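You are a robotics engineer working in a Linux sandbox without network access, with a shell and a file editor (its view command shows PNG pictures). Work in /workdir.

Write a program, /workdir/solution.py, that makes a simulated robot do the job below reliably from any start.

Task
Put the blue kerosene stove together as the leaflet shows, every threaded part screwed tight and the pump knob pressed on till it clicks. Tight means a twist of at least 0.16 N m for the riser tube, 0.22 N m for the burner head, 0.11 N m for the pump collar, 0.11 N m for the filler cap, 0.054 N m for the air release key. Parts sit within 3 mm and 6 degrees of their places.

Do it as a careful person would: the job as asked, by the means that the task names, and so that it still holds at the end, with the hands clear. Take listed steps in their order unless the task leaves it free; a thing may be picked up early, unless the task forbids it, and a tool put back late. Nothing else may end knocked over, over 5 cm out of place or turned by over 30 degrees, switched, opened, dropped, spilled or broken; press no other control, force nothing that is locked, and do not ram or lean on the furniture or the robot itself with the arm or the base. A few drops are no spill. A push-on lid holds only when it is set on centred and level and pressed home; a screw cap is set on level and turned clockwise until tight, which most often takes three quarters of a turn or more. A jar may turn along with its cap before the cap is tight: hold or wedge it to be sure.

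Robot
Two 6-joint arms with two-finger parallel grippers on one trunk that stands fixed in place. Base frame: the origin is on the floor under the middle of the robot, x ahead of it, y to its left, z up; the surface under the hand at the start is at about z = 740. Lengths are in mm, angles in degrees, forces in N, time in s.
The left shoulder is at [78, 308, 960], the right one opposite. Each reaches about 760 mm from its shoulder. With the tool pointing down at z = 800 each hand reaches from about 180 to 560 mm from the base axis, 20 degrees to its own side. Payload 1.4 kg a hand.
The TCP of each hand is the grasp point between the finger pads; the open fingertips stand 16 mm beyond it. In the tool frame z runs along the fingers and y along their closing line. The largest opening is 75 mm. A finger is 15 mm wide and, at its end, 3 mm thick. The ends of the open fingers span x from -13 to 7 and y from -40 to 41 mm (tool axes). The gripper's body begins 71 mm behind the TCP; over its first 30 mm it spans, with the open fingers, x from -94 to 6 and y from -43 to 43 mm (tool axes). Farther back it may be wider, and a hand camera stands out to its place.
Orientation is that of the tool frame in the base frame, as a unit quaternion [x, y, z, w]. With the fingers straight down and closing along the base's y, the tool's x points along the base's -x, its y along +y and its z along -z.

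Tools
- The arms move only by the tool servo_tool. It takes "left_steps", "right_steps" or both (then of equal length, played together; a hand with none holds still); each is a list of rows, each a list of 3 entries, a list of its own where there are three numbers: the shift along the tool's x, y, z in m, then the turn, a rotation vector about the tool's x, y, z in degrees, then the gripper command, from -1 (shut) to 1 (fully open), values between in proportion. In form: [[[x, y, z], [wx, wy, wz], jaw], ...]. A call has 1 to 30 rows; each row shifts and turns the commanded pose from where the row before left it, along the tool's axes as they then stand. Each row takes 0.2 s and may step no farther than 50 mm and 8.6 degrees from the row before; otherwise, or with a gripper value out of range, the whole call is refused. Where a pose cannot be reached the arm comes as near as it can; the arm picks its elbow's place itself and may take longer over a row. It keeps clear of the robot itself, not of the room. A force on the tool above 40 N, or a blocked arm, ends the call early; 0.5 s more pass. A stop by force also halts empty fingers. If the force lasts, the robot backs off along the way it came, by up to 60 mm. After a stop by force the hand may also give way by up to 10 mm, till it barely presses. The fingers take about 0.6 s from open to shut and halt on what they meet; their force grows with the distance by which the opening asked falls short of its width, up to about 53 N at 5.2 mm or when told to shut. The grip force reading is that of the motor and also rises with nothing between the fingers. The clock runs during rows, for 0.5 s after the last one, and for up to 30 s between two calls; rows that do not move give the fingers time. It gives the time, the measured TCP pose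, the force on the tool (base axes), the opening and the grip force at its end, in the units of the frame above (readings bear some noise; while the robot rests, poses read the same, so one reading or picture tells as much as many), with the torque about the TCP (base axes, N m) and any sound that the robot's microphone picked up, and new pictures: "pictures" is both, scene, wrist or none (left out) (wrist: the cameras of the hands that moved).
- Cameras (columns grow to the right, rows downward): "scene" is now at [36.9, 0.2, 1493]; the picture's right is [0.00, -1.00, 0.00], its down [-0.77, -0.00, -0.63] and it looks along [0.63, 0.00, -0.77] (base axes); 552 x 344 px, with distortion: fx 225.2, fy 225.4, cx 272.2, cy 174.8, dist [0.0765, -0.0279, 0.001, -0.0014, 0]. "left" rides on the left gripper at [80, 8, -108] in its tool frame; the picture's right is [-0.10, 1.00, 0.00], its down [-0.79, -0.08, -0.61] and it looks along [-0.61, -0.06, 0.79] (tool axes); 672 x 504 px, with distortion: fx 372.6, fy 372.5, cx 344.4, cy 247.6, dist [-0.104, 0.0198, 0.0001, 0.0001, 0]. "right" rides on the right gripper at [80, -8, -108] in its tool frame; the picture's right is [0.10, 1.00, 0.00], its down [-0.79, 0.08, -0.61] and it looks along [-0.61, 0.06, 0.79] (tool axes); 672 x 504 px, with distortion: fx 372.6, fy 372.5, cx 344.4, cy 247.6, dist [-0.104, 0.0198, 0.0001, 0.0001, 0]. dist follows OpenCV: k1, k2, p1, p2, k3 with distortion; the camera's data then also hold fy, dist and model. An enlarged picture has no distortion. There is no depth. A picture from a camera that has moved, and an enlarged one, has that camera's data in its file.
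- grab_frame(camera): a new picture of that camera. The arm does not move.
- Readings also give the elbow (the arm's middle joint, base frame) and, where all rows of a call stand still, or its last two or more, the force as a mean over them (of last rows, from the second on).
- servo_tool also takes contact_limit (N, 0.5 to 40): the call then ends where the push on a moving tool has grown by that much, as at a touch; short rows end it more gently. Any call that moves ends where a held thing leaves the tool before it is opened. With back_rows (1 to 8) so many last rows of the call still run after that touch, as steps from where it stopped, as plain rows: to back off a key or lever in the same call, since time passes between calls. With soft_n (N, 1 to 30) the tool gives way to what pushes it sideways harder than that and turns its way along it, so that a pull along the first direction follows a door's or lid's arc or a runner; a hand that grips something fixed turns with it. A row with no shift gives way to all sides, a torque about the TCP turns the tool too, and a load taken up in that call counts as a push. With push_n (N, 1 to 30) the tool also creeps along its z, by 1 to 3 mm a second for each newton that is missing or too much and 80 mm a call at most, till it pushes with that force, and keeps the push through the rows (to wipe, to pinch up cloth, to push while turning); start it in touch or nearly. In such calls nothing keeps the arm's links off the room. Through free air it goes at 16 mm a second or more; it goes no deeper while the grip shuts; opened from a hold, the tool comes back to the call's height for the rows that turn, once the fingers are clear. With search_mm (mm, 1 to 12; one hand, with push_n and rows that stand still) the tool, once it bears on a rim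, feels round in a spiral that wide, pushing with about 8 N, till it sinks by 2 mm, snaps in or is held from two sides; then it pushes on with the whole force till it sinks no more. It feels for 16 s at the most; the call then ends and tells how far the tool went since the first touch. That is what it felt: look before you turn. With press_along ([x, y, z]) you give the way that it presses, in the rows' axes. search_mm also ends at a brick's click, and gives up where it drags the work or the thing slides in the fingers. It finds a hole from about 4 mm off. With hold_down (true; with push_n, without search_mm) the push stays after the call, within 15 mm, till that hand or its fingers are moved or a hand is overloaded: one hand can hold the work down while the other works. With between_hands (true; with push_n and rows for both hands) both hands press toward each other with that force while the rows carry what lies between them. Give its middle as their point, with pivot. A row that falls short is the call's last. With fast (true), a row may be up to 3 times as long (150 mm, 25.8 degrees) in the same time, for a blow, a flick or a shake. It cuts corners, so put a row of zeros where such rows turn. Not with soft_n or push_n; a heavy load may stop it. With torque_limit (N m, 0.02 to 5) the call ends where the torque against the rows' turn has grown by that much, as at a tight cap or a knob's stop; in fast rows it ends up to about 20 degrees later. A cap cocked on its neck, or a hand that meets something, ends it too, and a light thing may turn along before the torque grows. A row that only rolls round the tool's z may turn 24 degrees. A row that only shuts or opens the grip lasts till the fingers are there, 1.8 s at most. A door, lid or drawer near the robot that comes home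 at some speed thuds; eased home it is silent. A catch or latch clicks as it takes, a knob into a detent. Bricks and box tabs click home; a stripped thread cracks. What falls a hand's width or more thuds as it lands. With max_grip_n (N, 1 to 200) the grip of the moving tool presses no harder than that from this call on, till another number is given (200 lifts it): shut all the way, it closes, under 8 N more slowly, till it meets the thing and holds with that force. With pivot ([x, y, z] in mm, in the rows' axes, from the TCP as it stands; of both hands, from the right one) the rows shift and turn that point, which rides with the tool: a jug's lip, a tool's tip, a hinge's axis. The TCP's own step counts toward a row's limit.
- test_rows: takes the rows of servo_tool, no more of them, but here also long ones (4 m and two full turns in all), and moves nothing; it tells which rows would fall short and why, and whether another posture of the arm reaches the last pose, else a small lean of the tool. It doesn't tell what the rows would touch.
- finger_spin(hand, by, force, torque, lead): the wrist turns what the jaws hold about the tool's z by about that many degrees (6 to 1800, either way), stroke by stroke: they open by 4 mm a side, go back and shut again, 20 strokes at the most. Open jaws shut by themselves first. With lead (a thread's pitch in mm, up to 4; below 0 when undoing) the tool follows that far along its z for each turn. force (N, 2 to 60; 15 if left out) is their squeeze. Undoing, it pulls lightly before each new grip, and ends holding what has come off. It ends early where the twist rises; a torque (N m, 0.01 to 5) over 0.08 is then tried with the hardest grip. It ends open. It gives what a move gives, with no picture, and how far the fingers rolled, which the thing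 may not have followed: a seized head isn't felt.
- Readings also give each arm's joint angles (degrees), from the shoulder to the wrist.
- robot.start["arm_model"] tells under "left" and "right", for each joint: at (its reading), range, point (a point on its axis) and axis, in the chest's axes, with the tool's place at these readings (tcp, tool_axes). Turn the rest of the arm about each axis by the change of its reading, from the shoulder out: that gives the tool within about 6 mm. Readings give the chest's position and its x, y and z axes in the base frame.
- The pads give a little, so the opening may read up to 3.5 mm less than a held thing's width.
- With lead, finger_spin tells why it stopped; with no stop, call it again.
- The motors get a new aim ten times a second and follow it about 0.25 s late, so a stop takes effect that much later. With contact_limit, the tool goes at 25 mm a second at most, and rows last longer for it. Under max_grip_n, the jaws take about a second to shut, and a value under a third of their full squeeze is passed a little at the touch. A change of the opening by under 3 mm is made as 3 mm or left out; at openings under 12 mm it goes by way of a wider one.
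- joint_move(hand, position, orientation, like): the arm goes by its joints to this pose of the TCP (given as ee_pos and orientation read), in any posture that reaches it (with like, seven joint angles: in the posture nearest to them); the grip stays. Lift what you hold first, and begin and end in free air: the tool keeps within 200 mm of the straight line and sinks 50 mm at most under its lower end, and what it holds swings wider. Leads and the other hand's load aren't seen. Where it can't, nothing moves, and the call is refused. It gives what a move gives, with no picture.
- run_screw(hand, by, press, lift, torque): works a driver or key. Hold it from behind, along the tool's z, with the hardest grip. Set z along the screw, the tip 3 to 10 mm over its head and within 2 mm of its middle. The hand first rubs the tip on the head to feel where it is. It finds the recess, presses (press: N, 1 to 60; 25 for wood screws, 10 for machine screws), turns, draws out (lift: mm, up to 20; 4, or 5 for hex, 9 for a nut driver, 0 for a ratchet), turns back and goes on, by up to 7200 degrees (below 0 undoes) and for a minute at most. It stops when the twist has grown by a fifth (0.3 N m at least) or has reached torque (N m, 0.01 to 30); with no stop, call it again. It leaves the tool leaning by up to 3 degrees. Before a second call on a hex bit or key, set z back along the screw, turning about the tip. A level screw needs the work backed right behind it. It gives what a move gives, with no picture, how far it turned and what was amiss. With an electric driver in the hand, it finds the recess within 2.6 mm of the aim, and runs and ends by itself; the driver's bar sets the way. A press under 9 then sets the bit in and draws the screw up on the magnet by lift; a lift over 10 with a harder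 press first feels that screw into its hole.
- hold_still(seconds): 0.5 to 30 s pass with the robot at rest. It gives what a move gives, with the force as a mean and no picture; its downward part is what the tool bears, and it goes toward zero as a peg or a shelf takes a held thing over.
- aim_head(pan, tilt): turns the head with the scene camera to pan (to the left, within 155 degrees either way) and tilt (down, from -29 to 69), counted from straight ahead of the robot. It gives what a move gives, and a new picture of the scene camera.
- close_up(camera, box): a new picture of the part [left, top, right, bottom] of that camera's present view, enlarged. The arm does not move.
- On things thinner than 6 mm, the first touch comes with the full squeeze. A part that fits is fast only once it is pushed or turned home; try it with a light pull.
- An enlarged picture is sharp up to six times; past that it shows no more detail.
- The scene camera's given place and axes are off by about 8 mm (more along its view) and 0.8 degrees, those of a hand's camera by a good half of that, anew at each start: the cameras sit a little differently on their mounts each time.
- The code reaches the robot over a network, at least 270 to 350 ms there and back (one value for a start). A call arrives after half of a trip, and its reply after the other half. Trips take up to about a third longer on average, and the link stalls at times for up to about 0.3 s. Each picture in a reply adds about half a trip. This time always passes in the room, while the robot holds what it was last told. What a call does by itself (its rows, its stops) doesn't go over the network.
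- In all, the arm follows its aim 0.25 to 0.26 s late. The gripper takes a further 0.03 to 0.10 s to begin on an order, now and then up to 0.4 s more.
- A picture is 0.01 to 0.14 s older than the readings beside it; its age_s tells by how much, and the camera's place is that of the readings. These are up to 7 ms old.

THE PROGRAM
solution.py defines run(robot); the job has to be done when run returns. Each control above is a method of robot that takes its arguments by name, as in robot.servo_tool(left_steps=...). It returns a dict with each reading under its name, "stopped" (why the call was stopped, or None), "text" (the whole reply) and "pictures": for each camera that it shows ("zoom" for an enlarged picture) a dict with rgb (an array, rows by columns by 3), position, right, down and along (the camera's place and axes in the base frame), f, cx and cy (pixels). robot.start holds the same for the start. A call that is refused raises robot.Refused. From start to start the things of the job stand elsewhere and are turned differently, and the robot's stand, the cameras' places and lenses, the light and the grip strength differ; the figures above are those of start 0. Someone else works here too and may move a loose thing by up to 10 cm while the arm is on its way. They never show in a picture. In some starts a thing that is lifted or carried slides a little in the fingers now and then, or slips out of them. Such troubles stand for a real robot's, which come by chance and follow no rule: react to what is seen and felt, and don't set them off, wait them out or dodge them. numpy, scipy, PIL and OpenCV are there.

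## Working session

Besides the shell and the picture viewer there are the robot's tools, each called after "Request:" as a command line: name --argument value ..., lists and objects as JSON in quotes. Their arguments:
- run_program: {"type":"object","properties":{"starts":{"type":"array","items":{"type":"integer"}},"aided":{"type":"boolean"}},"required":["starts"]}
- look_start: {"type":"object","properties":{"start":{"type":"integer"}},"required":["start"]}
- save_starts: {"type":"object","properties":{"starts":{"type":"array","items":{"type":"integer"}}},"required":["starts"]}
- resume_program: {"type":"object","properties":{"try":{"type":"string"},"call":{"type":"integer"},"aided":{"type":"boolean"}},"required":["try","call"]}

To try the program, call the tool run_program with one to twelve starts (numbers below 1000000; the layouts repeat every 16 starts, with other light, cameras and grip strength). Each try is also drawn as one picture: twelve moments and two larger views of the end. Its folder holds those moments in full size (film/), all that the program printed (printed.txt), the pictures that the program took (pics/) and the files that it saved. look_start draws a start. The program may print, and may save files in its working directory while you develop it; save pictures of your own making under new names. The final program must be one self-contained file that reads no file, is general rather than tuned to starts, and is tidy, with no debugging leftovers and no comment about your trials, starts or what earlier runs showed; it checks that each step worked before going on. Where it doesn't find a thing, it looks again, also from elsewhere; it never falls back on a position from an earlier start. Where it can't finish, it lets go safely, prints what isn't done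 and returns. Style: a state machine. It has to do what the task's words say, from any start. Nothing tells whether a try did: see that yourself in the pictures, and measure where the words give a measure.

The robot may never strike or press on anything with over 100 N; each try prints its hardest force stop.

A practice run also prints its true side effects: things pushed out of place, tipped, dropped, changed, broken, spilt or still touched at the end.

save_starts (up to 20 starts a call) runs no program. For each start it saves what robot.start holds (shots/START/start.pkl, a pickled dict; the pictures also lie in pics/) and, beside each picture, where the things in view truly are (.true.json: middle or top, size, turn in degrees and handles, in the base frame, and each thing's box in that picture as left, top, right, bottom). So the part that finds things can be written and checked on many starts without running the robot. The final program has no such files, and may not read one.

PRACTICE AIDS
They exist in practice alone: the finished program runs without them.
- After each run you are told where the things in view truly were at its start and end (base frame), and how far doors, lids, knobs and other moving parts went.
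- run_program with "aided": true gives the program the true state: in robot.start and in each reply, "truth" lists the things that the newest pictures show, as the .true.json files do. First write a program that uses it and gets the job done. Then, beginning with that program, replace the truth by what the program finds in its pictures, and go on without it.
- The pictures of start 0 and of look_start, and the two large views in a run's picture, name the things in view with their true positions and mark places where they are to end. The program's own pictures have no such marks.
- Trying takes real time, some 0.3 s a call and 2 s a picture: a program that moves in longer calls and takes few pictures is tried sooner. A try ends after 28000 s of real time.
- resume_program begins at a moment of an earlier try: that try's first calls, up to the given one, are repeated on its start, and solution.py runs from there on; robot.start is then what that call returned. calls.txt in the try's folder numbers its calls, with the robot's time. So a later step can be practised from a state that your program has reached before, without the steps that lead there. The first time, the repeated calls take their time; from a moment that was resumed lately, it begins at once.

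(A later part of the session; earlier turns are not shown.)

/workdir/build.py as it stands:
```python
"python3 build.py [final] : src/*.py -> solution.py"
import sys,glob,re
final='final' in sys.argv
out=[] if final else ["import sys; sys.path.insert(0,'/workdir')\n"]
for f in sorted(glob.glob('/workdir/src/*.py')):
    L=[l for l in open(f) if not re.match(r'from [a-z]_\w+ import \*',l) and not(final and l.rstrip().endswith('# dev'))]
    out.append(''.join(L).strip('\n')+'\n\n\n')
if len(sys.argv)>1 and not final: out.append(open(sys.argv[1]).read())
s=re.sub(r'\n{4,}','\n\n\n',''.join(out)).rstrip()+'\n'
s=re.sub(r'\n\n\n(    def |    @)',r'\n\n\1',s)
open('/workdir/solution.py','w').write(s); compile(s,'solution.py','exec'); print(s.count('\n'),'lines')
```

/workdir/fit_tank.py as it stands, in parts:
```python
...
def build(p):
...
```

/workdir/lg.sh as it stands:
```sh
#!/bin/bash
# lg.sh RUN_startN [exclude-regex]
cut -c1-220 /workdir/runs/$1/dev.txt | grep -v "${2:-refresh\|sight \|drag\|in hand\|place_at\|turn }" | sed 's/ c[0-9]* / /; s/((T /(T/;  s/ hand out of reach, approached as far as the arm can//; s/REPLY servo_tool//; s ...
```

Request:
run_program --starts '[208,212,218,220,210,216,221,215,223,211,213,217]' --aided true

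```text
start 208: the program ran to its end; ended at 720 s after 279 calls; force stops 0; side effects: none; picture: runs/017_start208/film.png
truly, at the start (base frame, mm): stove tank middle [518.0, 37.0, 801.0], turned -97.0 degrees; priming cup middle [452.0, -246.0, 746.0], turned -87.0 degrees; inner burner cap middle [618.0, -169.0, 749.0], turned -102.0 degrees; outer burner cap middle [583.0, -254.0, 754.0], turned -79.0 degrees; stove leg middle [402.0, 407.0, 827.0], turned -170.0 degrees; stove leg middle [411.0, 358.0, 827.0], turned -170.0 degrees; stove leg middle [419.0, 309.0, 827.0], turned -170.0 degrees; pot ring middle [617.0, 382.0, 750.0], turned -77.0 degrees; pump plunger middle [413.0, 257.0, 800.0], turned -80.0 degrees; riser tube middle [443.0, -183.0, 769.0], turned -75.0 degrees; burner head middle [435.0, -328.0, 763.0], turned -77.0 degrees; pump collar middle [522.0, -309.0, 747.0], turned -69.0 degrees; pump knob middle [679.0, -345.0, 751.0], turned -121.0 degrees; filler cap middle [401.0, 504.0, 752.0], turned -72.0 degrees; air release key middle [548.0, -362.0, 751.0], turned -83.0 degrees; stove leg rack middle [412.0, 333.0, 759.0], turned -80.0 degrees
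truly, at the end (base frame, mm): stove tank middle [317.0, -24.0, 801.0], turned -92.0 degrees; priming cup middle [319.0, 44.0, 822.0], turned -57.0 degrees; inner burner cap middle [618.0, -169.0, 749.0], turned -102.0 degrees; outer burner cap middle [583.0, -254.0, 754.0], turned -79.0 degrees; stove leg middle [402.0, 407.0, 827.0], turned -170.0 degrees; stove leg middle [411.0, 358.0, 827.0], turned -170.0 degrees; stove leg middle [419.0, 309.0, 827.0], turned -170.0 degrees; pot ring middle [617.0, 382.0, 750.0], turned -77.0 degrees; pump plunger middle [413.0, 257.0, 800.0], turned -80.0 degrees; riser tube middle [319.0, 45.0, 799.0], turned 1.0 degrees; burner head middle [319.0, 45.0, 844.0], turned 64.0 degrees; pump collar middle [522.0, -309.0, 747.0], turned -69.0 degrees; pump knob middle [679.0, -345.0, 751.0], turned -121.0 degrees; filler cap middle [401.0, 504.0, 752.0], turned -72.0 degrees; stove leg rack middle [412.0, 333.0, 759.0], turned -80.0 degrees; leaflet middle [781.0, 63.0, 873.0], turned -96.0 degrees

start 212: the program ran to its end; ended at 730 s after 256 calls; force stops 0; side effects: none; picture: runs/017_start212/film.png
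truly, at the start (base frame, mm): stove tank middle [512.0, -10.0, 801.0], turned -96.0 degrees; priming cup middle [405.0, -281.0, 746.0], turned -79.0 degrees; inner burner cap middle [549.0, -233.0, 749.0], turned -108.0 degrees; outer burner cap middle [671.0, -269.0, 754.0], turned -99.0 degrees; stove leg middle [457.0, 370.0, 827.0], turned 167.0 degrees; stove leg middle [445.0, 321.0, 827.0], turned 167.0 degrees; stove leg middle [434.0, 272.0, 827.0], turned 167.0 degrees; pot ring middle [657.0, 271.0, 750.0], turned -74.0 degrees; pump plunger middle [408.0, 227.0, 800.0], turned -103.0 degrees; riser tube middle [497.0, -232.0, 769.0], turned -103.0 degrees; burner head middle [469.0, -373.0, 763.0], turned -87.0 degrees; pump collar middle [629.0, -343.0, 747.0], turned -74.0 degrees; pump knob middle [564.0, -355.0, 751.0], turned -83.0 degrees; filler cap middle [411.0, 466.0, 752.0], turned -54.0 degrees; air release key middle [513.0, -311.0, 751.0], turned -54.0 degrees; stove leg rack middle [437.0, 297.0, 759.0], turned -103.0 degrees
truly, at the end (base frame, mm): stove tank middle [338.0, -33.0, 801.0], turned -94.0 degrees; priming cup middle [342.0, 35.0, 822.0], turned -18.0 degrees; inner burner cap middle [549.0, -233.0, 749.0], turned -108.0 degrees; outer burner cap middle [671.0, -269.0, 754.0], turned -99.0 degrees; stove leg middle [457.0, 370.0, 827.0], turned 167.0 degrees; stove leg middle [445.0, 321.0, 827.0], turned 167.0 degrees; stove leg middle [434.0, 272.0, 827.0], turned 167.0 degrees; pot ring middle [657.0, 271.0, 750.0], turned -74.0 degrees; pump plunger middle [408.0, 227.0, 800.0], turned -103.0 degrees; riser tube middle [342.0, 35.0, 799.0], turned 65.0 degrees; burner head middle [342.0, 35.0, 843.0], turned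 146.0 degrees; filler cap middle [411.0, 466.0, 752.0], turned -54.0 degrees; air release key middle [513.0, -311.0, 751.0], turned -54.0 degrees; stove leg rack middle [437.0, 297.0, 759.0], turned -103.0 degrees

start 218: the program ran to its end; ended at 721 s after 323 calls; force stops 0; side effects: pstove outer is still touched; picture: runs/017_start218/film.png
truly, at the start (base frame, mm): stove tank middle [645.0, 35.0, 801.0], turned -87.0 degrees; priming cup middle [427.0, -234.0, 746.0], turned -108.0 degrees; inner burner cap middle [530.0, -185.0, 749.0], turned -73.0 degrees; outer burner cap middle [629.0, -230.0, 754.0], turned -99.0 degrees; stove leg middle [390.0, 421.0, 827.0], turned -167.0 degrees; stove leg middle [401.0, 372.0, 827.0], turned -167.0 degrees; stove leg middle [412.0, 324.0, 827.0], turned -167.0 degrees; pot ring middle [618.0, 333.0, 750.0], turned -111.0 degrees; pump plunger middle [409.0, 272.0, 800.0], turned -77.0 degrees; riser tube middle [471.0, -167.0, 769.0], turned -127.0 degrees; burner head middle [489.0, -317.0, 763.0], turned -97.0 degrees; pump collar middle [561.0, -267.0, 747.0], turned -66.0 degrees; pump knob middle [559.0, -349.0, 751.0], turned -54.0 degrees; filler cap middle [385.0, 504.0, 752.0], turned -72.0 degrees; air release key middle [431.0, -345.0, 751.0], turned -105.0 degrees; stove leg rack middle [404.0, 347.0, 759.0], turned -77.0 degrees
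truly, at the end (base frame, mm): stove tank middle [347.0, -16.0, 801.0], turned -90.0 degrees; priming cup middle [451.0, 13.0, 763.0], turned 127.0 degrees; inner burner cap middle [347.0, 52.0, 863.0], turned -47.0 degrees; outer burner cap middle [345.0, 50.0, 875.0], turned -57.0 degrees; stove leg middle [390.0, 421.0, 827.0], turned -167.0 degrees; stove leg middle [401.0, 372.0, 827.0], turned -167.0 degrees; stove leg middle [412.0, 324.0, 827.0], turned -167.0 degrees; pot ring middle [618.0, 333.0, 750.0], turned -111.0 degrees; pump plunger middle [409.0, 272.0, 800.0], turned -77.0 degrees; riser tube middle [347.0, 53.0, 799.0], turned 5.0 degrees; burner head middle [347.0, 53.0, 843.0], turned 71.0 degrees; pump collar middle [561.0, -267.0, 747.0], turned -66.0 degrees; filler cap middle [385.0, 504.0, 752.0], turned -72.0 degrees; air release key middle [431.0, -345.0, 751.0], turned -105.0 degrees; stove leg rack middle [404.0, 347.0, 759.0], turned -77.0 degrees

start 220: the program ran to its end; ended at 718 s after 293 calls; force stops 0; side effects: none; picture: runs/017_start220/film.png
truly, at the start (base frame, mm): stove tank middle [609.0, 54.0, 801.0], turned -93.0 degrees; priming cup middle [447.0, -178.0, 746.0], turned -95.0 degrees; inner burner cap middle [534.0, -149.0, 749.0], turned -57.0 degrees; outer burner cap middle [563.0, -246.0, 754.0], turned -53.0 degrees; stove leg middle [400.0, 423.0, 827.0], turned -160.0 degrees; stove leg middle [417.0, 376.0, 827.0], turned -160.0 degrees; stove leg middle [435.0, 329.0, 827.0], turned -160.0 degrees; pot ring middle [650.0, 347.0, 750.0], turned -72.0 degrees; pump plunger middle [438.0, 277.0, 800.0], turned -70.0 degrees; riser tube middle [604.0, -174.0, 769.0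], turned -66.0 degrees; burner head middle [368.0, -241.0, 763.0], turned -70.0 degrees; pump collar middle [478.0, -298.0, 747.0], turned -75.0 degrees; pump knob middle [661.0, -190.0, 751.0], turned -116.0 degrees; filler cap middle [495.0, 520.0, 752.0], turned -58.0 degrees; air release key middle [571.0, -325.0, 751.0], turned -76.0 degrees; stove leg rack middle [424.0, 351.0, 759.0], turned -70.0 degrees
truly, at the end (base frame, mm): stove tank middle [312.0, -35.0, 801.0], turned -118.0 degrees; priming cup middle [343.0, 25.0, 822.0], turned -65.0 degrees; outer burner cap middle [344.0, 24.0, 866.0], turned 2.0 degrees; stove leg middle [400.0, 423.0, 827.0], turned -160.0 degrees; stove leg middle [417.0, 376.0, 827.0], turned -160.0 degrees; stove leg middle [435.0, 329.0, 827.0], turned -160.0 degrees; pot ring middle [650.0, 347.0, 750.0], turned -72.0 degrees; pump plunger middle [438.0, 277.0, 800.0], turned -70.0 degrees; riser tube middle [344.0, 25.0, 799.0], turned 47.0 degrees; burner head middle [344.0, 25.0, 841.0], turned 57.0 degrees; pump collar middle [478.0, -298.0, 747.0], turned -75.0 degrees; filler cap middle [495.0, 520.0, 752.0], turned -58.0 degrees; stove leg rack middle [424.0, 351.0, 759.0], turned -70.0 degrees

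start 210: the program ran to its end; ended at 591 s after 266 calls; force stops 0; side effects: pstove leg1 on the floor; picture: runs/017_start210/film.png
truly, at the start (base frame, mm): stove tank middle [589.0, 58.0, 801.0], turned -84.0 degrees; priming cup middle [463.0, -166.0, 746.0], turned -70.0 degrees; inner burner cap middle [527.0, -156.0, 749.0], turned -99.0 degrees; outer burner cap middle [659.0, -222.0, 754.0], turned -100.0 degrees; stove leg middle [483.0, 425.0, 827.0], turned 167.0 degrees; stove leg middle [471.0, 376.0, 827.0], turned 167.0 degrees; stove leg middle [460.0, 327.0, 827.0], turned 167.0 degrees; pot ring middle [645.0, 404.0, 750.0], turned -94.0 degrees; pump plunger middle [434.0, 282.0, 800.0], turned -103.0 degrees; riser tube middle [394.0, -123.0, 769.0], turned -96.0 degrees; burner head middle [421.0, -330.0, 763.0], turned -114.0 degrees; pump collar middle [651.0, -353.0, 747.0], turned -116.0 degrees; pump knob middle [555.0, -326.0, 751.0], turned -105.0 degrees; filler cap middle [396.0, 496.0, 752.0], turned -82.0 degrees; air release key middle [523.0, -423.0, 751.0], turned -60.0 degrees; stove leg rack middle [463.0, 352.0, 759.0], turned -103.0 degrees
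truly, at the end (base frame, mm): stove tank middle [325.0, -21.0, 801.0], turned -93.0 degrees; priming cup middle [467.0, -224.0, 746.0], turned -101.0 degrees; inner burner cap middle [527.0, -156.0, 749.0], turned -99.0 degrees; outer burner cap middle [659.0, -222.0, 754.0], turned -100.0 degrees; stove leg middle [298.0, 591.0, 747.0], turned -123.0 degrees; stove leg middle [321.0, 7.0, 766.0], turned 116.0 degrees; pot ring middle [645.0, 404.0, 750.0], turned -94.0 degrees; pump plunger middle [434.0, 282.0, 800.0], turned -103.0 degrees; riser tube middle [314.0, -273.0, 769.0], turned -150.0 degrees; burner head middle [421.0, -330.0, 763.0], turned -114.0 degrees; pump collar middle [651.0, -353.0, 747.0], turned -116.0 degrees; pump knob middle [555.0, -326.0, 751.0], turned -105.0 degrees; filler cap middle [396.0, 496.0, 752.0], turned -82.0 degrees; air release key middle [523.0, -423.0, 751.0], turned -60.0 degrees; stove leg rack middle [463.0, 352.0, 759.0], turned -103.0 degrees

start 216: the program ran to its end; ended at 621 s after 272 calls; force stops 0; side effects: none; picture: runs/017_start216/film.png
truly, at the start (base frame, mm): stove tank middle [553.0, 38.0, 801.0], turned -85.0 degrees; priming cup middle [481.0, -222.0, 746.0], turned -82.0 degrees; inner burner cap middle [647.0, -211.0, 749.0], turned -77.0 degrees; outer burner cap middle [553.0, -233.0, 754.0], turned -101.0 degrees; stove leg middle [447.0, 422.0, 827.0], turned 165.0 degrees; stove leg middle [435.0, 374.0, 827.0], turned 165.0 degrees; stove leg middle [422.0, 325.0, 827.0], turned 165.0 degrees; pot ring middle [620.0, 336.0, 750.0], turned -72.0 degrees; pump plunger middle [395.0, 281.0, 800.0], turned -105.0 degrees; riser tube middle [407.0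, -160.0, 769.0], turned -84.0 degrees; burner head middle [409.0, -226.0, 763.0], turned -79.0 degrees; pump collar middle [514.0, -306.0, 747.0], turned -63.0 degrees; pump knob middle [658.0, -344.0, 751.0], turned -116.0 degrees; filler cap middle [550.0, 473.0, 752.0], turned -99.0 degrees; air release key middle [591.0, -301.0, 751.0], turned -67.0 degrees; stove leg rack middle [426.0, 350.0, 759.0], turned -105.0 degrees
truly, at the end (base frame, mm): stove tank middle [348.0, -25.0, 801.0], turned -89.0 degrees; priming cup middle [481.0, -222.0, 746.0], turned -82.0 degrees; inner burner cap middle [647.0, -211.0, 749.0], turned -77.0 degrees; outer burner cap middle [553.0, -233.0, 754.0], turned -101.0 degrees; stove leg middle [346.0, 107.0, 827.0], turned 91.0 degrees; stove leg middle [402.0, 13.0, 827.0], turned -29.0 degrees; pot ring middle [620.0, 336.0, 750.0], turned -72.0 degrees; pump plunger middle [395.0, 281.0, 800.0], turned -104.0 degrees; riser tube middle [326.0, -324.0, 769.0], turned -151.0 degrees; burner head middle [409.0, -226.0, 763.0], turned -79.0 degrees; pump collar middle [514.0, -306.0, 747.0], turned -63.0 degrees; pump knob middle [658.0, -344.0, 751.0], turned -116.0 degrees; air release key middle [591.0, -301.0, 751.0], turned -67.0 degrees; stove leg rack middle [426.0, 350.0, 759.0], turned -104.0 degrees

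start 221: the program ran to its end; ended at 568 s after 277 calls; force stops 0; side effects: none; picture: runs/017_start221/film.png
truly, at the start (base frame, mm): stove tank middle [576.0, 35.0, 801.0], turned -95.0 degrees; priming cup middle [391.0, -206.0, 746.0], turned -54.0 degrees; inner burner cap middle [541.0, -165.0, 749.0], turned -73.0 degrees; outer burner cap middle [568.0, -236.0, 754.0], turned -99.0 degrees; stove leg middle [394.0, 404.0, 827.0], turned 168.0 degrees; stove leg middle [384.0, 355.0, 827.0], turned 168.0 degrees; stove leg middle [374.0, 306.0, 827.0], turned 168.0 degrees; pot ring middle [554.0, 332.0, 750.0], turned -95.0 degrees; pump plunger middle [349.0, 260.0, 800.0], turned -102.0 degrees; riser tube middle [398.0, -139.0, 769.0], turned -89.0 degrees; burner head middle [487.0, -322.0, 763.0], turned -81.0 degrees; pump collar middle [459.0, -244.0, 747.0], turned -85.0 degrees; pump knob middle [733.0, -267.0, 751.0], turned -125.0 degrees; filler cap middle [479.0, 540.0, 752.0], turned -91.0 degrees; air release key middle [590.0, -389.0, 751.0], turned -103.0 degrees; stove leg rack middle [377.0, 331.0, 759.0], turned -102.0 degrees
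truly, at the end (base frame, mm): stove tank middle [456.0, 27.0, 801.0], turned -90.0 degrees; priming cup middle [391.0, -206.0, 746.0], turned -54.0 degrees; outer burner cap middle [568.0, -236.0, 754.0], turned -99.0 degrees; stove leg middle [334.0, -25.0, 744.0], turned -142.0 degrees; stove leg middle [292.0, -119.0, 747.0], turned 91.0 degrees; stove leg middle [316.0, 17.0, 744.0], turned 36.0 degrees; pot ring middle [554.0, 332.0, 750.0], turned -95.0 degrees; pump plunger middle [349.0, 259.0, 800.0], turned -101.0 degrees; riser tube middle [326.0, -298.0, 769.0], turned -115.0 degrees; burner head middle [487.0, -322.0, 763.0], turned -81.0 degrees; pump collar middle [459.0, -244.0, 747.0], turned -85.0 degrees; pump knob middle [733.0, -267.0, 751.0], turned -125.0 degrees; filler cap middle [479.0, 540.0, 752.0], turned -91.0 degrees; air release key middle [590.0, -389.0, 751.0], turned -103.0 degrees; stove leg rack middle [376.0, 331.0, 759.0], turned -101.0 degrees

start 215: the program ran to its end; ended at 273 s after 115 calls; force stops 0; side effects: none; picture: runs/017_start215/film.png
truly, at the start (base frame, mm): stove tank middle [653.0, 39.0, 801.0], turned -89.0 degrees; priming cup middle [504.0, -244.0, 746.0], turned -95.0 degrees; inner burner cap middle [569.0, -225.0, 749.0], turned -124.0 degrees; outer burner cap middle [622.0, -281.0, 754.0], turned -103.0 degrees; stove leg middle [431.0, 347.0, 827.0], turned 169.0 degrees; stove leg middle [422.0, 298.0, 827.0], turned 169.0 degrees; stove leg middle [412.0, 249.0, 827.0], turned 169.0 degrees; pot ring middle [598.0, 310.0, 750.0], turned -84.0 degrees; pump plunger middle [388.0, 203.0, 800.0], turned -101.0 degrees; riser tube middle [468.0, -138.0,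 769.0], turned -57.0 degrees; burner head middle [381.0, -203.0, 763.0], turned -55.0 degrees; pump collar middle [553.0, -322.0, 747.0], turned -79.0 degrees; pump knob middle [657.0, -357.0, 751.0], turned -89.0 degrees; filler cap middle [357.0, 450.0, 752.0], turned -71.0 degrees; air release key middle [470.0, -425.0, 751.0], turned -104.0 degrees; stove leg rack middle [415.0, 274.0, 759.0], turned -101.0 degrees
truly, at the end (base frame, mm): stove tank middle [342.0, -26.0, 801.0], turned -91.0 degrees; priming cup middle [504.0, -244.0, 746.0], turned -95.0 degrees; inner burner cap middle [569.0, -225.0, 749.0], turned -124.0 degrees; outer burner cap middle [622.0, -281.0, 754.0], turned -103.0 degrees; stove leg middle [431.0, 347.0, 827.0], turned 169.0 degrees; stove leg middle [422.0, 298.0, 827.0], turned 169.0 degrees; stove leg middle [412.0, 249.0, 827.0], turned 169.0 degrees; pot ring middle [598.0, 310.0, 750.0], turned -84.0 degrees; pump plunger middle [388.0, 203.0, 800.0], turned -101.0 degrees; riser tube middle [315.0, -395.0, 769.0], turned -120.0 degrees; burner head middle [387.0, -298.0, 763.0], turned -55.0 degrees; pump collar middle [553.0, -322.0, 747.0], turned -79.0 degrees; filler cap middle [357.0, 450.0, 752.0], turned -71.0 degrees; air release key middle [470.0, -425.0, 751.0], turned -104.0 degrees; stove leg rack middle [415.0, 274.0, 759.0], turned -101.0 degrees

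start 223: the program ran to its end; ended at 249 s after 111 calls; force stops 0; side effects: none; picture: runs/017_start223/film.png
truly, at the start (base frame, mm): stove tank middle [607.0, -55.0, 801.0], turned -85.0 degrees; priming cup middle [442.0, -309.0, 746.0], turned -74.0 degrees; inner burner cap middle [504.0, -273.0, 749.0], turned -91.0 degrees; outer burner cap middle [619.0, -292.0, 754.0], turned -125.0 degrees; stove leg middle [472.0, 333.0, 827.0], turned -179.0 degrees; stove leg middle [473.0, 283.0, 827.0], turned -180.0 degrees; stove leg middle [473.0, 233.0, 827.0], turned -180.0 degrees; pot ring middle [618.0, 222.0, 750.0], turned -106.0 degrees; pump plunger middle [458.0, 183.0, 800.0], turned -89.0 degrees; riser tube middle [398.0, -132.0, 769.0], turned -94.0 degrees; burner head middle [434.0, -423.0, 763.0], turned -108.0 degrees; pump collar middle [534.0, -338.0, 747.0], turned -99.0 degrees; pump knob middle [794.0, -307.0, 751.0], turned -115.0 degrees; filler cap middle [373.0, 301.0, 752.0], turned -92.0 degrees; air release key middle [538.0, -413.0, 751.0], turned -111.0 degrees; stove leg rack middle [470.0, 258.0, 759.0], turned -89.0 degrees
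truly, at the end (base frame, mm): stove tank middle [343.0, -19.0, 801.0], turned -90.0 degrees; priming cup middle [442.0, -309.0, 746.0], turned -74.0 degrees; inner burner cap middle [504.0, -273.0, 749.0], turned -91.0 degrees; outer burner cap middle [619.0, -292.0, 754.0], turned -125.0 degrees; stove leg middle [472.0, 333.0, 827.0], turned -179.0 degrees; stove leg middle [473.0, 283.0, 827.0], turned -180.0 degrees; stove leg middle [473.0, 233.0, 827.0], turned -180.0 degrees; pot ring middle [618.0, 222.0, 750.0], turned -106.0 degrees; pump plunger middle [458.0, 183.0, 800.0], turned -89.0 degrees; riser tube middle [337.0, -294.0, 769.0], turned -89.0 degrees; burner head middle [434.0, -423.0, 763.0], turned -108.0 degrees; pump collar middle [534.0, -338.0, 747.0], turned -99.0 degrees; filler cap middle [373.0, 301.0, 752.0], turned -92.0 degrees; air release key middle [538.0, -413.0, 751.0], turned -111.0 degrees; stove leg rack middle [470.0, 258.0, 759.0], turned -89.0 degrees

start 211: the program ran to its end; ended at 441 s after 198 calls; force stops 0; side effects: none; picture: runs/017_start211/film.png
truly, at the start (base frame, mm): stove tank middle [540.0, 37.0, 801.0], turned -92.0 degrees; priming cup middle [486.0, -247.0, 746.0], turned -85.0 degrees; inner burner cap middle [492.0, -185.0, 749.0], turned -72.0 degrees; outer burner cap middle [612.0, -199.0, 754.0], turned -90.0 degrees; stove leg middle [515.0, 400.0, 827.0], turned 154.0 degrees; stove leg middle [493.0, 356.0, 827.0], turned 154.0 degrees; stove leg middle [471.0, 311.0, 827.0], turned 154.0 degrees; pot ring middle [665.0, 354.0, 750.0], turned -76.0 degrees; pump plunger middle [436.0, 272.0, 800.0], turned -116.0 degrees; riser tube middle [421.0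, -170.0, 769.0], turned -75.0 degrees; burner head middle [407.0, -235.0, 763.0], turned -109.0 degrees; pump collar middle [483.0, -321.0, 747.0], turned -63.0 degrees; pump knob middle [587.0, -301.0, 751.0], turned -83.0 degrees; filler cap middle [424.0, 492.0, 752.0], turned -105.0 degrees; air release key middle [403.0, -371.0, 751.0], turned -54.0 degrees; stove leg rack middle [480.0, 334.0, 759.0], turned -116.0 degrees
truly, at the end (base frame, mm): stove tank middle [344.0, -24.0, 801.0], turned -90.0 degrees; priming cup middle [486.0, -247.0, 746.0], turned -85.0 degrees; inner burner cap middle [492.0, -185.0, 749.0], turned -72.0 degrees; outer burner cap middle [612.0, -199.0, 754.0], turned -90.0 degrees; stove leg middle [515.0, 400.0, 827.0], turned 154.0 degrees; stove leg middle [493.0, 356.0, 827.0], turned 154.0 degrees; stove leg middle [471.0, 311.0, 827.0], turned 154.0 degrees; pot ring middle [665.0, 354.0, 750.0], turned -76.0 degrees; pump plunger middle [373.0, -121.0, 850.0], turned 152.0 degrees; riser tube middle [488.0, -422.0, 769.0], turned -180.0 degrees; burner head middle [407.0, -235.0, 763.0], turned -109.0 degrees; pump collar middle [273.0, -519.0, 747.0], turned -104.0 degrees; pump knob middle [587.0, -301.0, 751.0], turned -83.0 degrees; filler cap middle [424.0, 492.0, 752.0], turned -105.0 degrees; air release key middle [403.0, -371.0, 751.0], turned -54.0 degrees; stove leg rack middle [480.0, 334.0, 759.0], turned -116.0 degrees

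start 213: the program ran to its end; ended at 614 s after 265 calls; force stops 0; side effects: none; picture: runs/017_start213/film.png
truly, at the start (base frame, mm): stove tank middle [539.0, -1.0, 801.0], turned -99.0 degrees; priming cup middle [384.0, -223.0, 746.0], turned -105.0 degrees; inner burner cap middle [566.0, -206.0, 749.0], turned -73.0 degrees; outer burner cap middle [460.0, -213.0, 754.0], turned -88.0 degrees; stove leg middle [496.0, 373.0, 827.0], turned -180.0 degrees; stove leg middle [496.0, 323.0, 827.0], turned -180.0 degrees; stove leg middle [496.0, 273.0, 827.0], turned -180.0 degrees; pot ring middle [666.0, 331.0, 750.0], turned -96.0 degrees; pump plunger middle [481.0, 223.0, 800.0], turned -90.0 degrees; riser tube middle [388.0, -134.0, 769.0], turned -84.0 degrees; burner head middle [464.0, -365.0, 763.0], turned -93.0 degrees; pump collar middle [594.0, -320.0, 747.0], turned -110.0 degrees; pump knob middle [589.0, -263.0, 751.0], turned -129.0 degrees; filler cap middle [590.0, 489.0, 752.0], turned -56.0 degrees; air release key middle [518.0, -492.0, 751.0], turned -111.0 degrees; stove leg rack middle [493.0, 298.0, 759.0], turned -90.0 degrees
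truly, at the end (base frame, mm): stove tank middle [327.0, -21.0, 801.0], turned -89.0 degrees; priming cup middle [384.0, -223.0, 746.0], turned -105.0 degrees; inner burner cap middle [566.0, -206.0, 749.0], turned -73.0 degrees; outer burner cap middle [460.0, -213.0, 754.0], turned -88.0 degrees; stove leg middle [496.0, 373.0, 827.0], turned -180.0 degrees; stove leg middle [496.0, 323.0, 827.0], turned -180.0 degrees; stove leg middle [496.0, 273.0, 827.0], turned -180.0 degrees; pot ring middle [666.0, 331.0, 750.0], turned -96.0 degrees; pump plunger middle [357.0, -117.0, 850.0], turned 151.0 degrees; riser tube middle [322.0, -326.0, 769.0], turned -31.0 degrees; burner head middle [464.0, -365.0, 763.0], turned -93.0 degrees; pump collar middle [266.0, -523.0, 747.0], turned 105.0 degrees; pump knob middle [589.0, -263.0, 751.0], turned -129.0 degrees; filler cap middle [590.0, 489.0, 752.0], turned -56.0 degrees; air release key middle [518.0, -492.0, 751.0], turned -111.0 degrees; stove leg rack middle [493.0, 298.0, 759.0], turned -90.0 degrees

start 217: the program ran to its end; ended at 551 s after 247 calls; force stops 0; side effects: none; picture: runs/017_start217/film.png
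truly, at the start (base frame, mm): stove tank middle [514.0, 34.0, 801.0], turned -91.0 degrees; priming cup middle [358.0, -139.0, 746.0], turned -127.0 degrees; inner burner cap middle [528.0, -219.0, 749.0], turned -106.0 degrees; outer burner cap middle [579.0, -263.0, 754.0], turned -92.0 degrees; stove leg middle [446.0, 420.0, 827.0], turned -176.0 degrees; stove leg middle [450.0, 370.0, 827.0], turned -176.0 degrees; stove leg middle [453.0, 320.0, 827.0], turned -176.0 degrees; pot ring middle [607.0, 296.0, 750.0], turned -90.0 degrees; pump plunger middle [442.0, 269.0, 800.0], turned -86.0 degrees; riser tube middle [450.0, -163.0, 769.0], turned -98.0 degrees; burner head middle [391.0, -292.0, 763.0], turned -76.0 degrees; pump collar middle [530.0, -356.0, 747.0], turned -90.0 degrees; pump knob middle [688.0, -223.0, 751.0], turned -80.0 degrees; filler cap middle [618.0, 496.0, 752.0], turned -97.0 degrees; air release key middle [468.0, -268.0, 751.0], turned -86.0 degrees; stove leg rack middle [449.0, 345.0, 759.0], turned -86.0 degrees
truly, at the end (base frame, mm): stove tank middle [330.0, -19.0, 801.0], turned -88.0 degrees; priming cup middle [295.0, -397.0, 746.0], turned -158.0 degrees; inner burner cap middle [528.0, -219.0, 749.0], turned -106.0 degrees; outer burner cap middle [579.0, -263.0, 754.0], turned -92.0 degrees; stove leg middle [446.0, 420.0, 827.0], turned -176.0 degrees; stove leg middle [450.0, 370.0, 827.0], turned -176.0 degrees; stove leg middle [453.0, 320.0, 827.0], turned -176.0 degrees; pot ring middle [607.0, 296.0, 750.0], turned -90.0 degrees; pump plunger middle [361.0, -115.0, 850.0], turned 155.0 degrees; riser tube middle [450.0, -163.0, 769.0], turned -98.0 degrees; burner head middle [391.0, -292.0, 763.0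], turned -76.0 degrees; pump collar middle [253.0, -519.0, 747.0], turned -128.0 degrees; pump knob middle [688.0, -223.0, 751.0], turned -80.0 degrees; filler cap middle [618.0, 496.0, 752.0], turned -97.0 degrees; air release key middle [468.0, -268.0, 751.0], turned -86.0 degrees; stove leg rack middle [449.0, 345.0, 759.0], turned -86.0 degrees
```

```bash
cd /workdir
grep -h "RESULT\|TROUBLE\|LOST\|Traceback" runs/017_start*/dev.txt | cut -d' ' -f4- | sed 's/\[.*\]//' | sort | uniq -c | sort -k2 | cut -c1-120; sed -i 's/s\/))\$\/)\/;//' lg.sh; ./lg.sh 017_start208 "refresh\|sight \|drag\|in hand\|place_at\|wrist\|poised\| out \|anchored" | sed -n '1,75p' | cut -c1-250
```

```text
      3 RESULT capture burner head  True
      2 RESULT capture leg  False
      1 RESULT capture leg  True
      3 RESULT capture outer burner cap  True
      3 RESULT capture priming cup  False
      3 RESULT capture priming cup  True
      4 RESULT capture pump plunger  False
      2 RESULT capture pump plunger  True
      6 RESULT capture riser tube  True
      5 RESULT feel after False
      2 RESULT feel burner head  True
      2 RESULT feel leg  False
      2 RESULT feel leg  True
      1 RESULT feel outer burner cap  False
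      1 RESULT feel outer burner cap  True
      2 RESULT feel priming cup  False
      2 RESULT feel priming cup  True
      1 RESULT feel pump plunger  False
      3 RESULT feel pump plunger  True
      4 RESULT feel riser tube  False
      5 RESULT peck burner head True
      2 RESULT peck inner burner cap True
      3 RESULT peck leg False
      5 RESULT peck leg True
      2 RESULT peck outer burner cap True
      6 RESULT peck priming cup True
      3 RESULT peck pump collar False
      2 RESULT peck pump collar True
      5 RESULT peck pump plunger True
      6 RESULT peck riser tube True
      3 TROUBLE IndexError('list index out of range') Traceback (most recent call last):
      5 TROUBLE Trouble('no way in') 
      2 TROUBLE Trouble('the filler cap is out of reach') 
40s p10 left fingers [-2.9 -2.3 2.1] .98
50s p13 right fingers [-1.7 -5.3 -2.7] .97
61s p15 haul [332 40.0] 18 ()
85s p17 tank grips (14.9 22.4)
110s p17 tight route -4
142s p23 tank [330.3 45.9 740.0] -92.2 (T [320.4 43.3] -92 0)
142s p23 REPLY test_rows {'every row is in reach': ''}
142s p23 every row is in reach
142s p23 ===== riser tube
148s p24 before right riser tube 0 -58.3 [1.2 8.2 0 0 0 -3.5]
156s p24 shut 24.6 [1.2 .77 -.57]
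162s p26 measured [-8.2 -.33 18.1] .96 24.6 (T [.48 -6.4] 49 107 91 1)
166s p26  peck 0 [.00 0]
176s p26   landed [-.17 -.65 7.1] .50 24.6 (T [2.2 2.7] 39 96 90 0)
179s p26   stirred [-.13 -.62 7.1] .46 24.6 (T [2.2 2.7] 39 96 90 0)
179s p28 measured [.85 -1.2 7.6] .26 24.6 (T [2.2 2.7] 39 96 90 0)
179s p28  peck 1 [-.20 .40]
194s p28   landed [-1.7 -.20 6.6] .99 24.6 (T [1.2 .66] 38 95 90 1)
196s p28   stirred [-1.2 .77 3.8] .96 24.6 (T [.24 -.56] 35 92 90 0)
196s p28 RESULT peck riser tube True
196s p30 measured [-1.1 .67 3.9] .40 24.6 (T [.24 -.56] 35 92 90 0)
213s p30   landed [-1.5 -.42 7.2] .68 24.6 (T [1.2 -.51] 38 96 90 1)
216s p30   stirred [-1 .51 4.9] .55 24.6 (T [-.81 .38] 36 93 90 1)
216s p30 RESULT capture riser tube [-.56 -.95] True
230s p30   landed [-.50 1.9 7.7] .43 24.6 (T [-.81 .38] 39 96 90 1)
233s p30   stirred [-1 1.1 5.0] .76 24.6 (T [-.81 .38] 36 94 90 1)
233s p30 RESULT capture riser tube [.81 1.4] True
240s p30   landed [-1.7 .12 6.6] .66 24.6 (T [1.2 .49] 38 95 90 1)
243s p30   stirred [-.70 .81 5.2] .61 24.6 (T [.24 -.56] 36 94 90 2)
243s p30 RESULT capture riser tube [.95 -.56] True
246s p30  feel from [-1.4 .82 11.9] .45 24.6 (T [1.2 .49] 42 100 90 1)
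266s p30  {'the right tool went since the first touch': [0.0, -0.2, 0.1]}
266s p30  FELT [.56 6 7.0] 2.1 24.6 (T [-2.9 2.3] 39 97 89 2)
268s p30 RESULT feel riser tube [.00 0] False
272s p30  feel from [-3.5 1.3 11.5] .24 24.6 (T [1.3 -1.5] 42 100 90 1)
292s p30  {'the right tool went since the first touch': [0.1, -0.2, 0.1]}
292s p30  FELT [.20 7.4 7.1] 2.2 24.6 (T [-3.9 2.2] 39 97 89 3)
293s p30 RESULT feel riser tube [-2.3 .86] False
295s p32 measured [2.1 5.3 11.9] 2.1 24.6 (T [-3.9 2.2] 43 101 89 2)
299s p32  peck 0 [.00 0]
309s p32   landed [.81 1.6 7.2] .75 24.6 (T [-1.9 1.3] 39 96 90 1)
312s p32   stirred [.70 1.9 7.1] .77 24.6 (T [-.87 1.4] 39 96 90 1)
312s p34 measured [.62 2.3 7.9] .79 24.6 (T [-.87 1.4] 39 96 90 1)
312s p34  peck 1 [.00 0]
318s p34   landed [-.93 -.07 6.9] .43 24.6 (T [1.2 .49] 38 95 90 1)
321s p34   stirred [-1.3 .47 3.9] .66 24.6 (T [-.76 -.62] 35 92 90 0)
321s p34 RESULT peck riser tube True
322s p34 lower 0 2 [-1.7 .96 3.5] .75 24.6 (T [-.76 -.62] 35 92 90 0)
325s p34  stir [-2.6 1.6 3.7] .75 24.6 (T [-.76 -.62] 35 92 90 0)
329s p34  stroke 0 3.4 tw 0.04 grip 12.4 [2.7 .82 3.6] .30 25.1 (T [-.76 -.62] 34 91 -90 0)
336s p34  stroke 1 2.8 tw -0.03 grip 13 [-3.1 3.6 1.6] .75 25.1 (T [-.76 -.62] 34 91 91 0)
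344s p34  stroke 2 2.5 tw 0.00 grip 10.8 [-2.6 3.7 2.2] .75 25.1 (T [-.76 -.62] 33 90 -89 0)
352s p34  stroke 3 2.2 tw -0.02 grip 12.9 [-4.1 4.1 1.2] .94 25.1 (T [-.76 -.62] 33 90 91 0)
359s p34  stroke 4 1.9 tw -0.01 grip 10.4 [-3.9 3.9 1.1] .95 25.1 (T [-.76 -.62] 32 89 -89 0)
366s p34  stroke 5 1.6 tw -0.00 grip 13.5 [-4.1 4.4 .19] 1.1 25.1 (T [.24 -.56] 31 88 91 0)
374s p34  stroke 6 1.3 tw 0.05 grip 7.8 [-4.2 4.5 1.3] 1.1 25.1 (T [.24 -.56] 31 88 -89 0)
381s p34  stroke 7 1 tw 0.23 grip 13.5 [-5.4 5.3 .08] 1.2 25.1 (T [.24 -.56] 30 87 94 0)
388s p34  gripped [-1.1 -1.2 -1.7] .85 24.6 (T [.18 .44] 30 87 94 0)
389s p34  twist 0.08 rolled 0.2 w 24.6 (30 87 94 0) (-93.0)
390s p34  twist 0.25 rolled 0.3 w 24.6 (30 87 94 0) (-93.0)
391s p34  twist 0.42 rolled 0.8 w 24.6 (30 87 93 0) (-93.0)
397s p36 SITS riser tube [-.76 -.18 -1.5 -.01 -.34 -.41] 1 (T [.18 .44] 30 87 93 0)
397s p36 ===== priming cup
407s p37 before right priming cup 0 -20.5 [6.2 73.7 0 0 0 0]
415s p38 before right priming cup 0 -12.1 [1.7 -3.9 0 0 0 0]
422s p38 shut 48.1 [2.2 -.94 -1.7]
428s p40 measured [-4 .87 27.1] .26 48.1 (T [.45 -4.6] 104 117 34 0)
433s p40  peck 0 [.00 0]
443s p40   landed [-.29 -.55 10.4] .64 48.1 (T [1.2 -.51] 87 100 33 0)
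446s p40   stirred [-.18 -.39 10.4] .59 48.1 (T [1.2 -.51] 87 100 33 1)
446s p42 measured [.23 -.66 10.5] .45 48.1 (T [1.2 -.51] 87 100 33 1)
446s p42  peck 1 [.00 .20]
459s p42   landed [-.42 1.2 11.5] 1.2 48.1 (T [-1.8 -.67] 87 101 33 1)
462s p42   stirred [-.22 1.3 11.4] 1.2 48.1 (T [-1.8 -.67] 87 101 33 1)
462s p42  peck 2 [.00 0]
```

```bash
cd /workdir; ls; wc -l src/*.py xp1.py
```

```text
__pycache__
an1.py
an2.py
an3.py
an4.py
an5.py
build.py
col1.py
devlog.py
devtap.py
dv.py
dv2.py
exp.py
exp2.py
fit2.py
fit_finger.py
fit_part.py
fit_tank.py
ih.py
jl.py
lg.sh
lib0.py
mock.py
mont.py
ov.py
pics
runs
shots
solution.py
src
start0
t1.py
t2.py
ts1.py
v
xp1.py
    96 src/a_geom.py
   309 src/b_vision.py
   179 src/c_models.py
   113 src/c_search.py
    55 src/d_chain.py
   183 src/e_arm.py
    51 src/f_belief.py
   189 src/g_bench.py
   231 src/h_hand.py
   187 src/i_plans.py
   117 src/j_skills.py
   157 src/k_fitting.py
   133 src/l_job.py
   120 xp1.py
  2120 total
```

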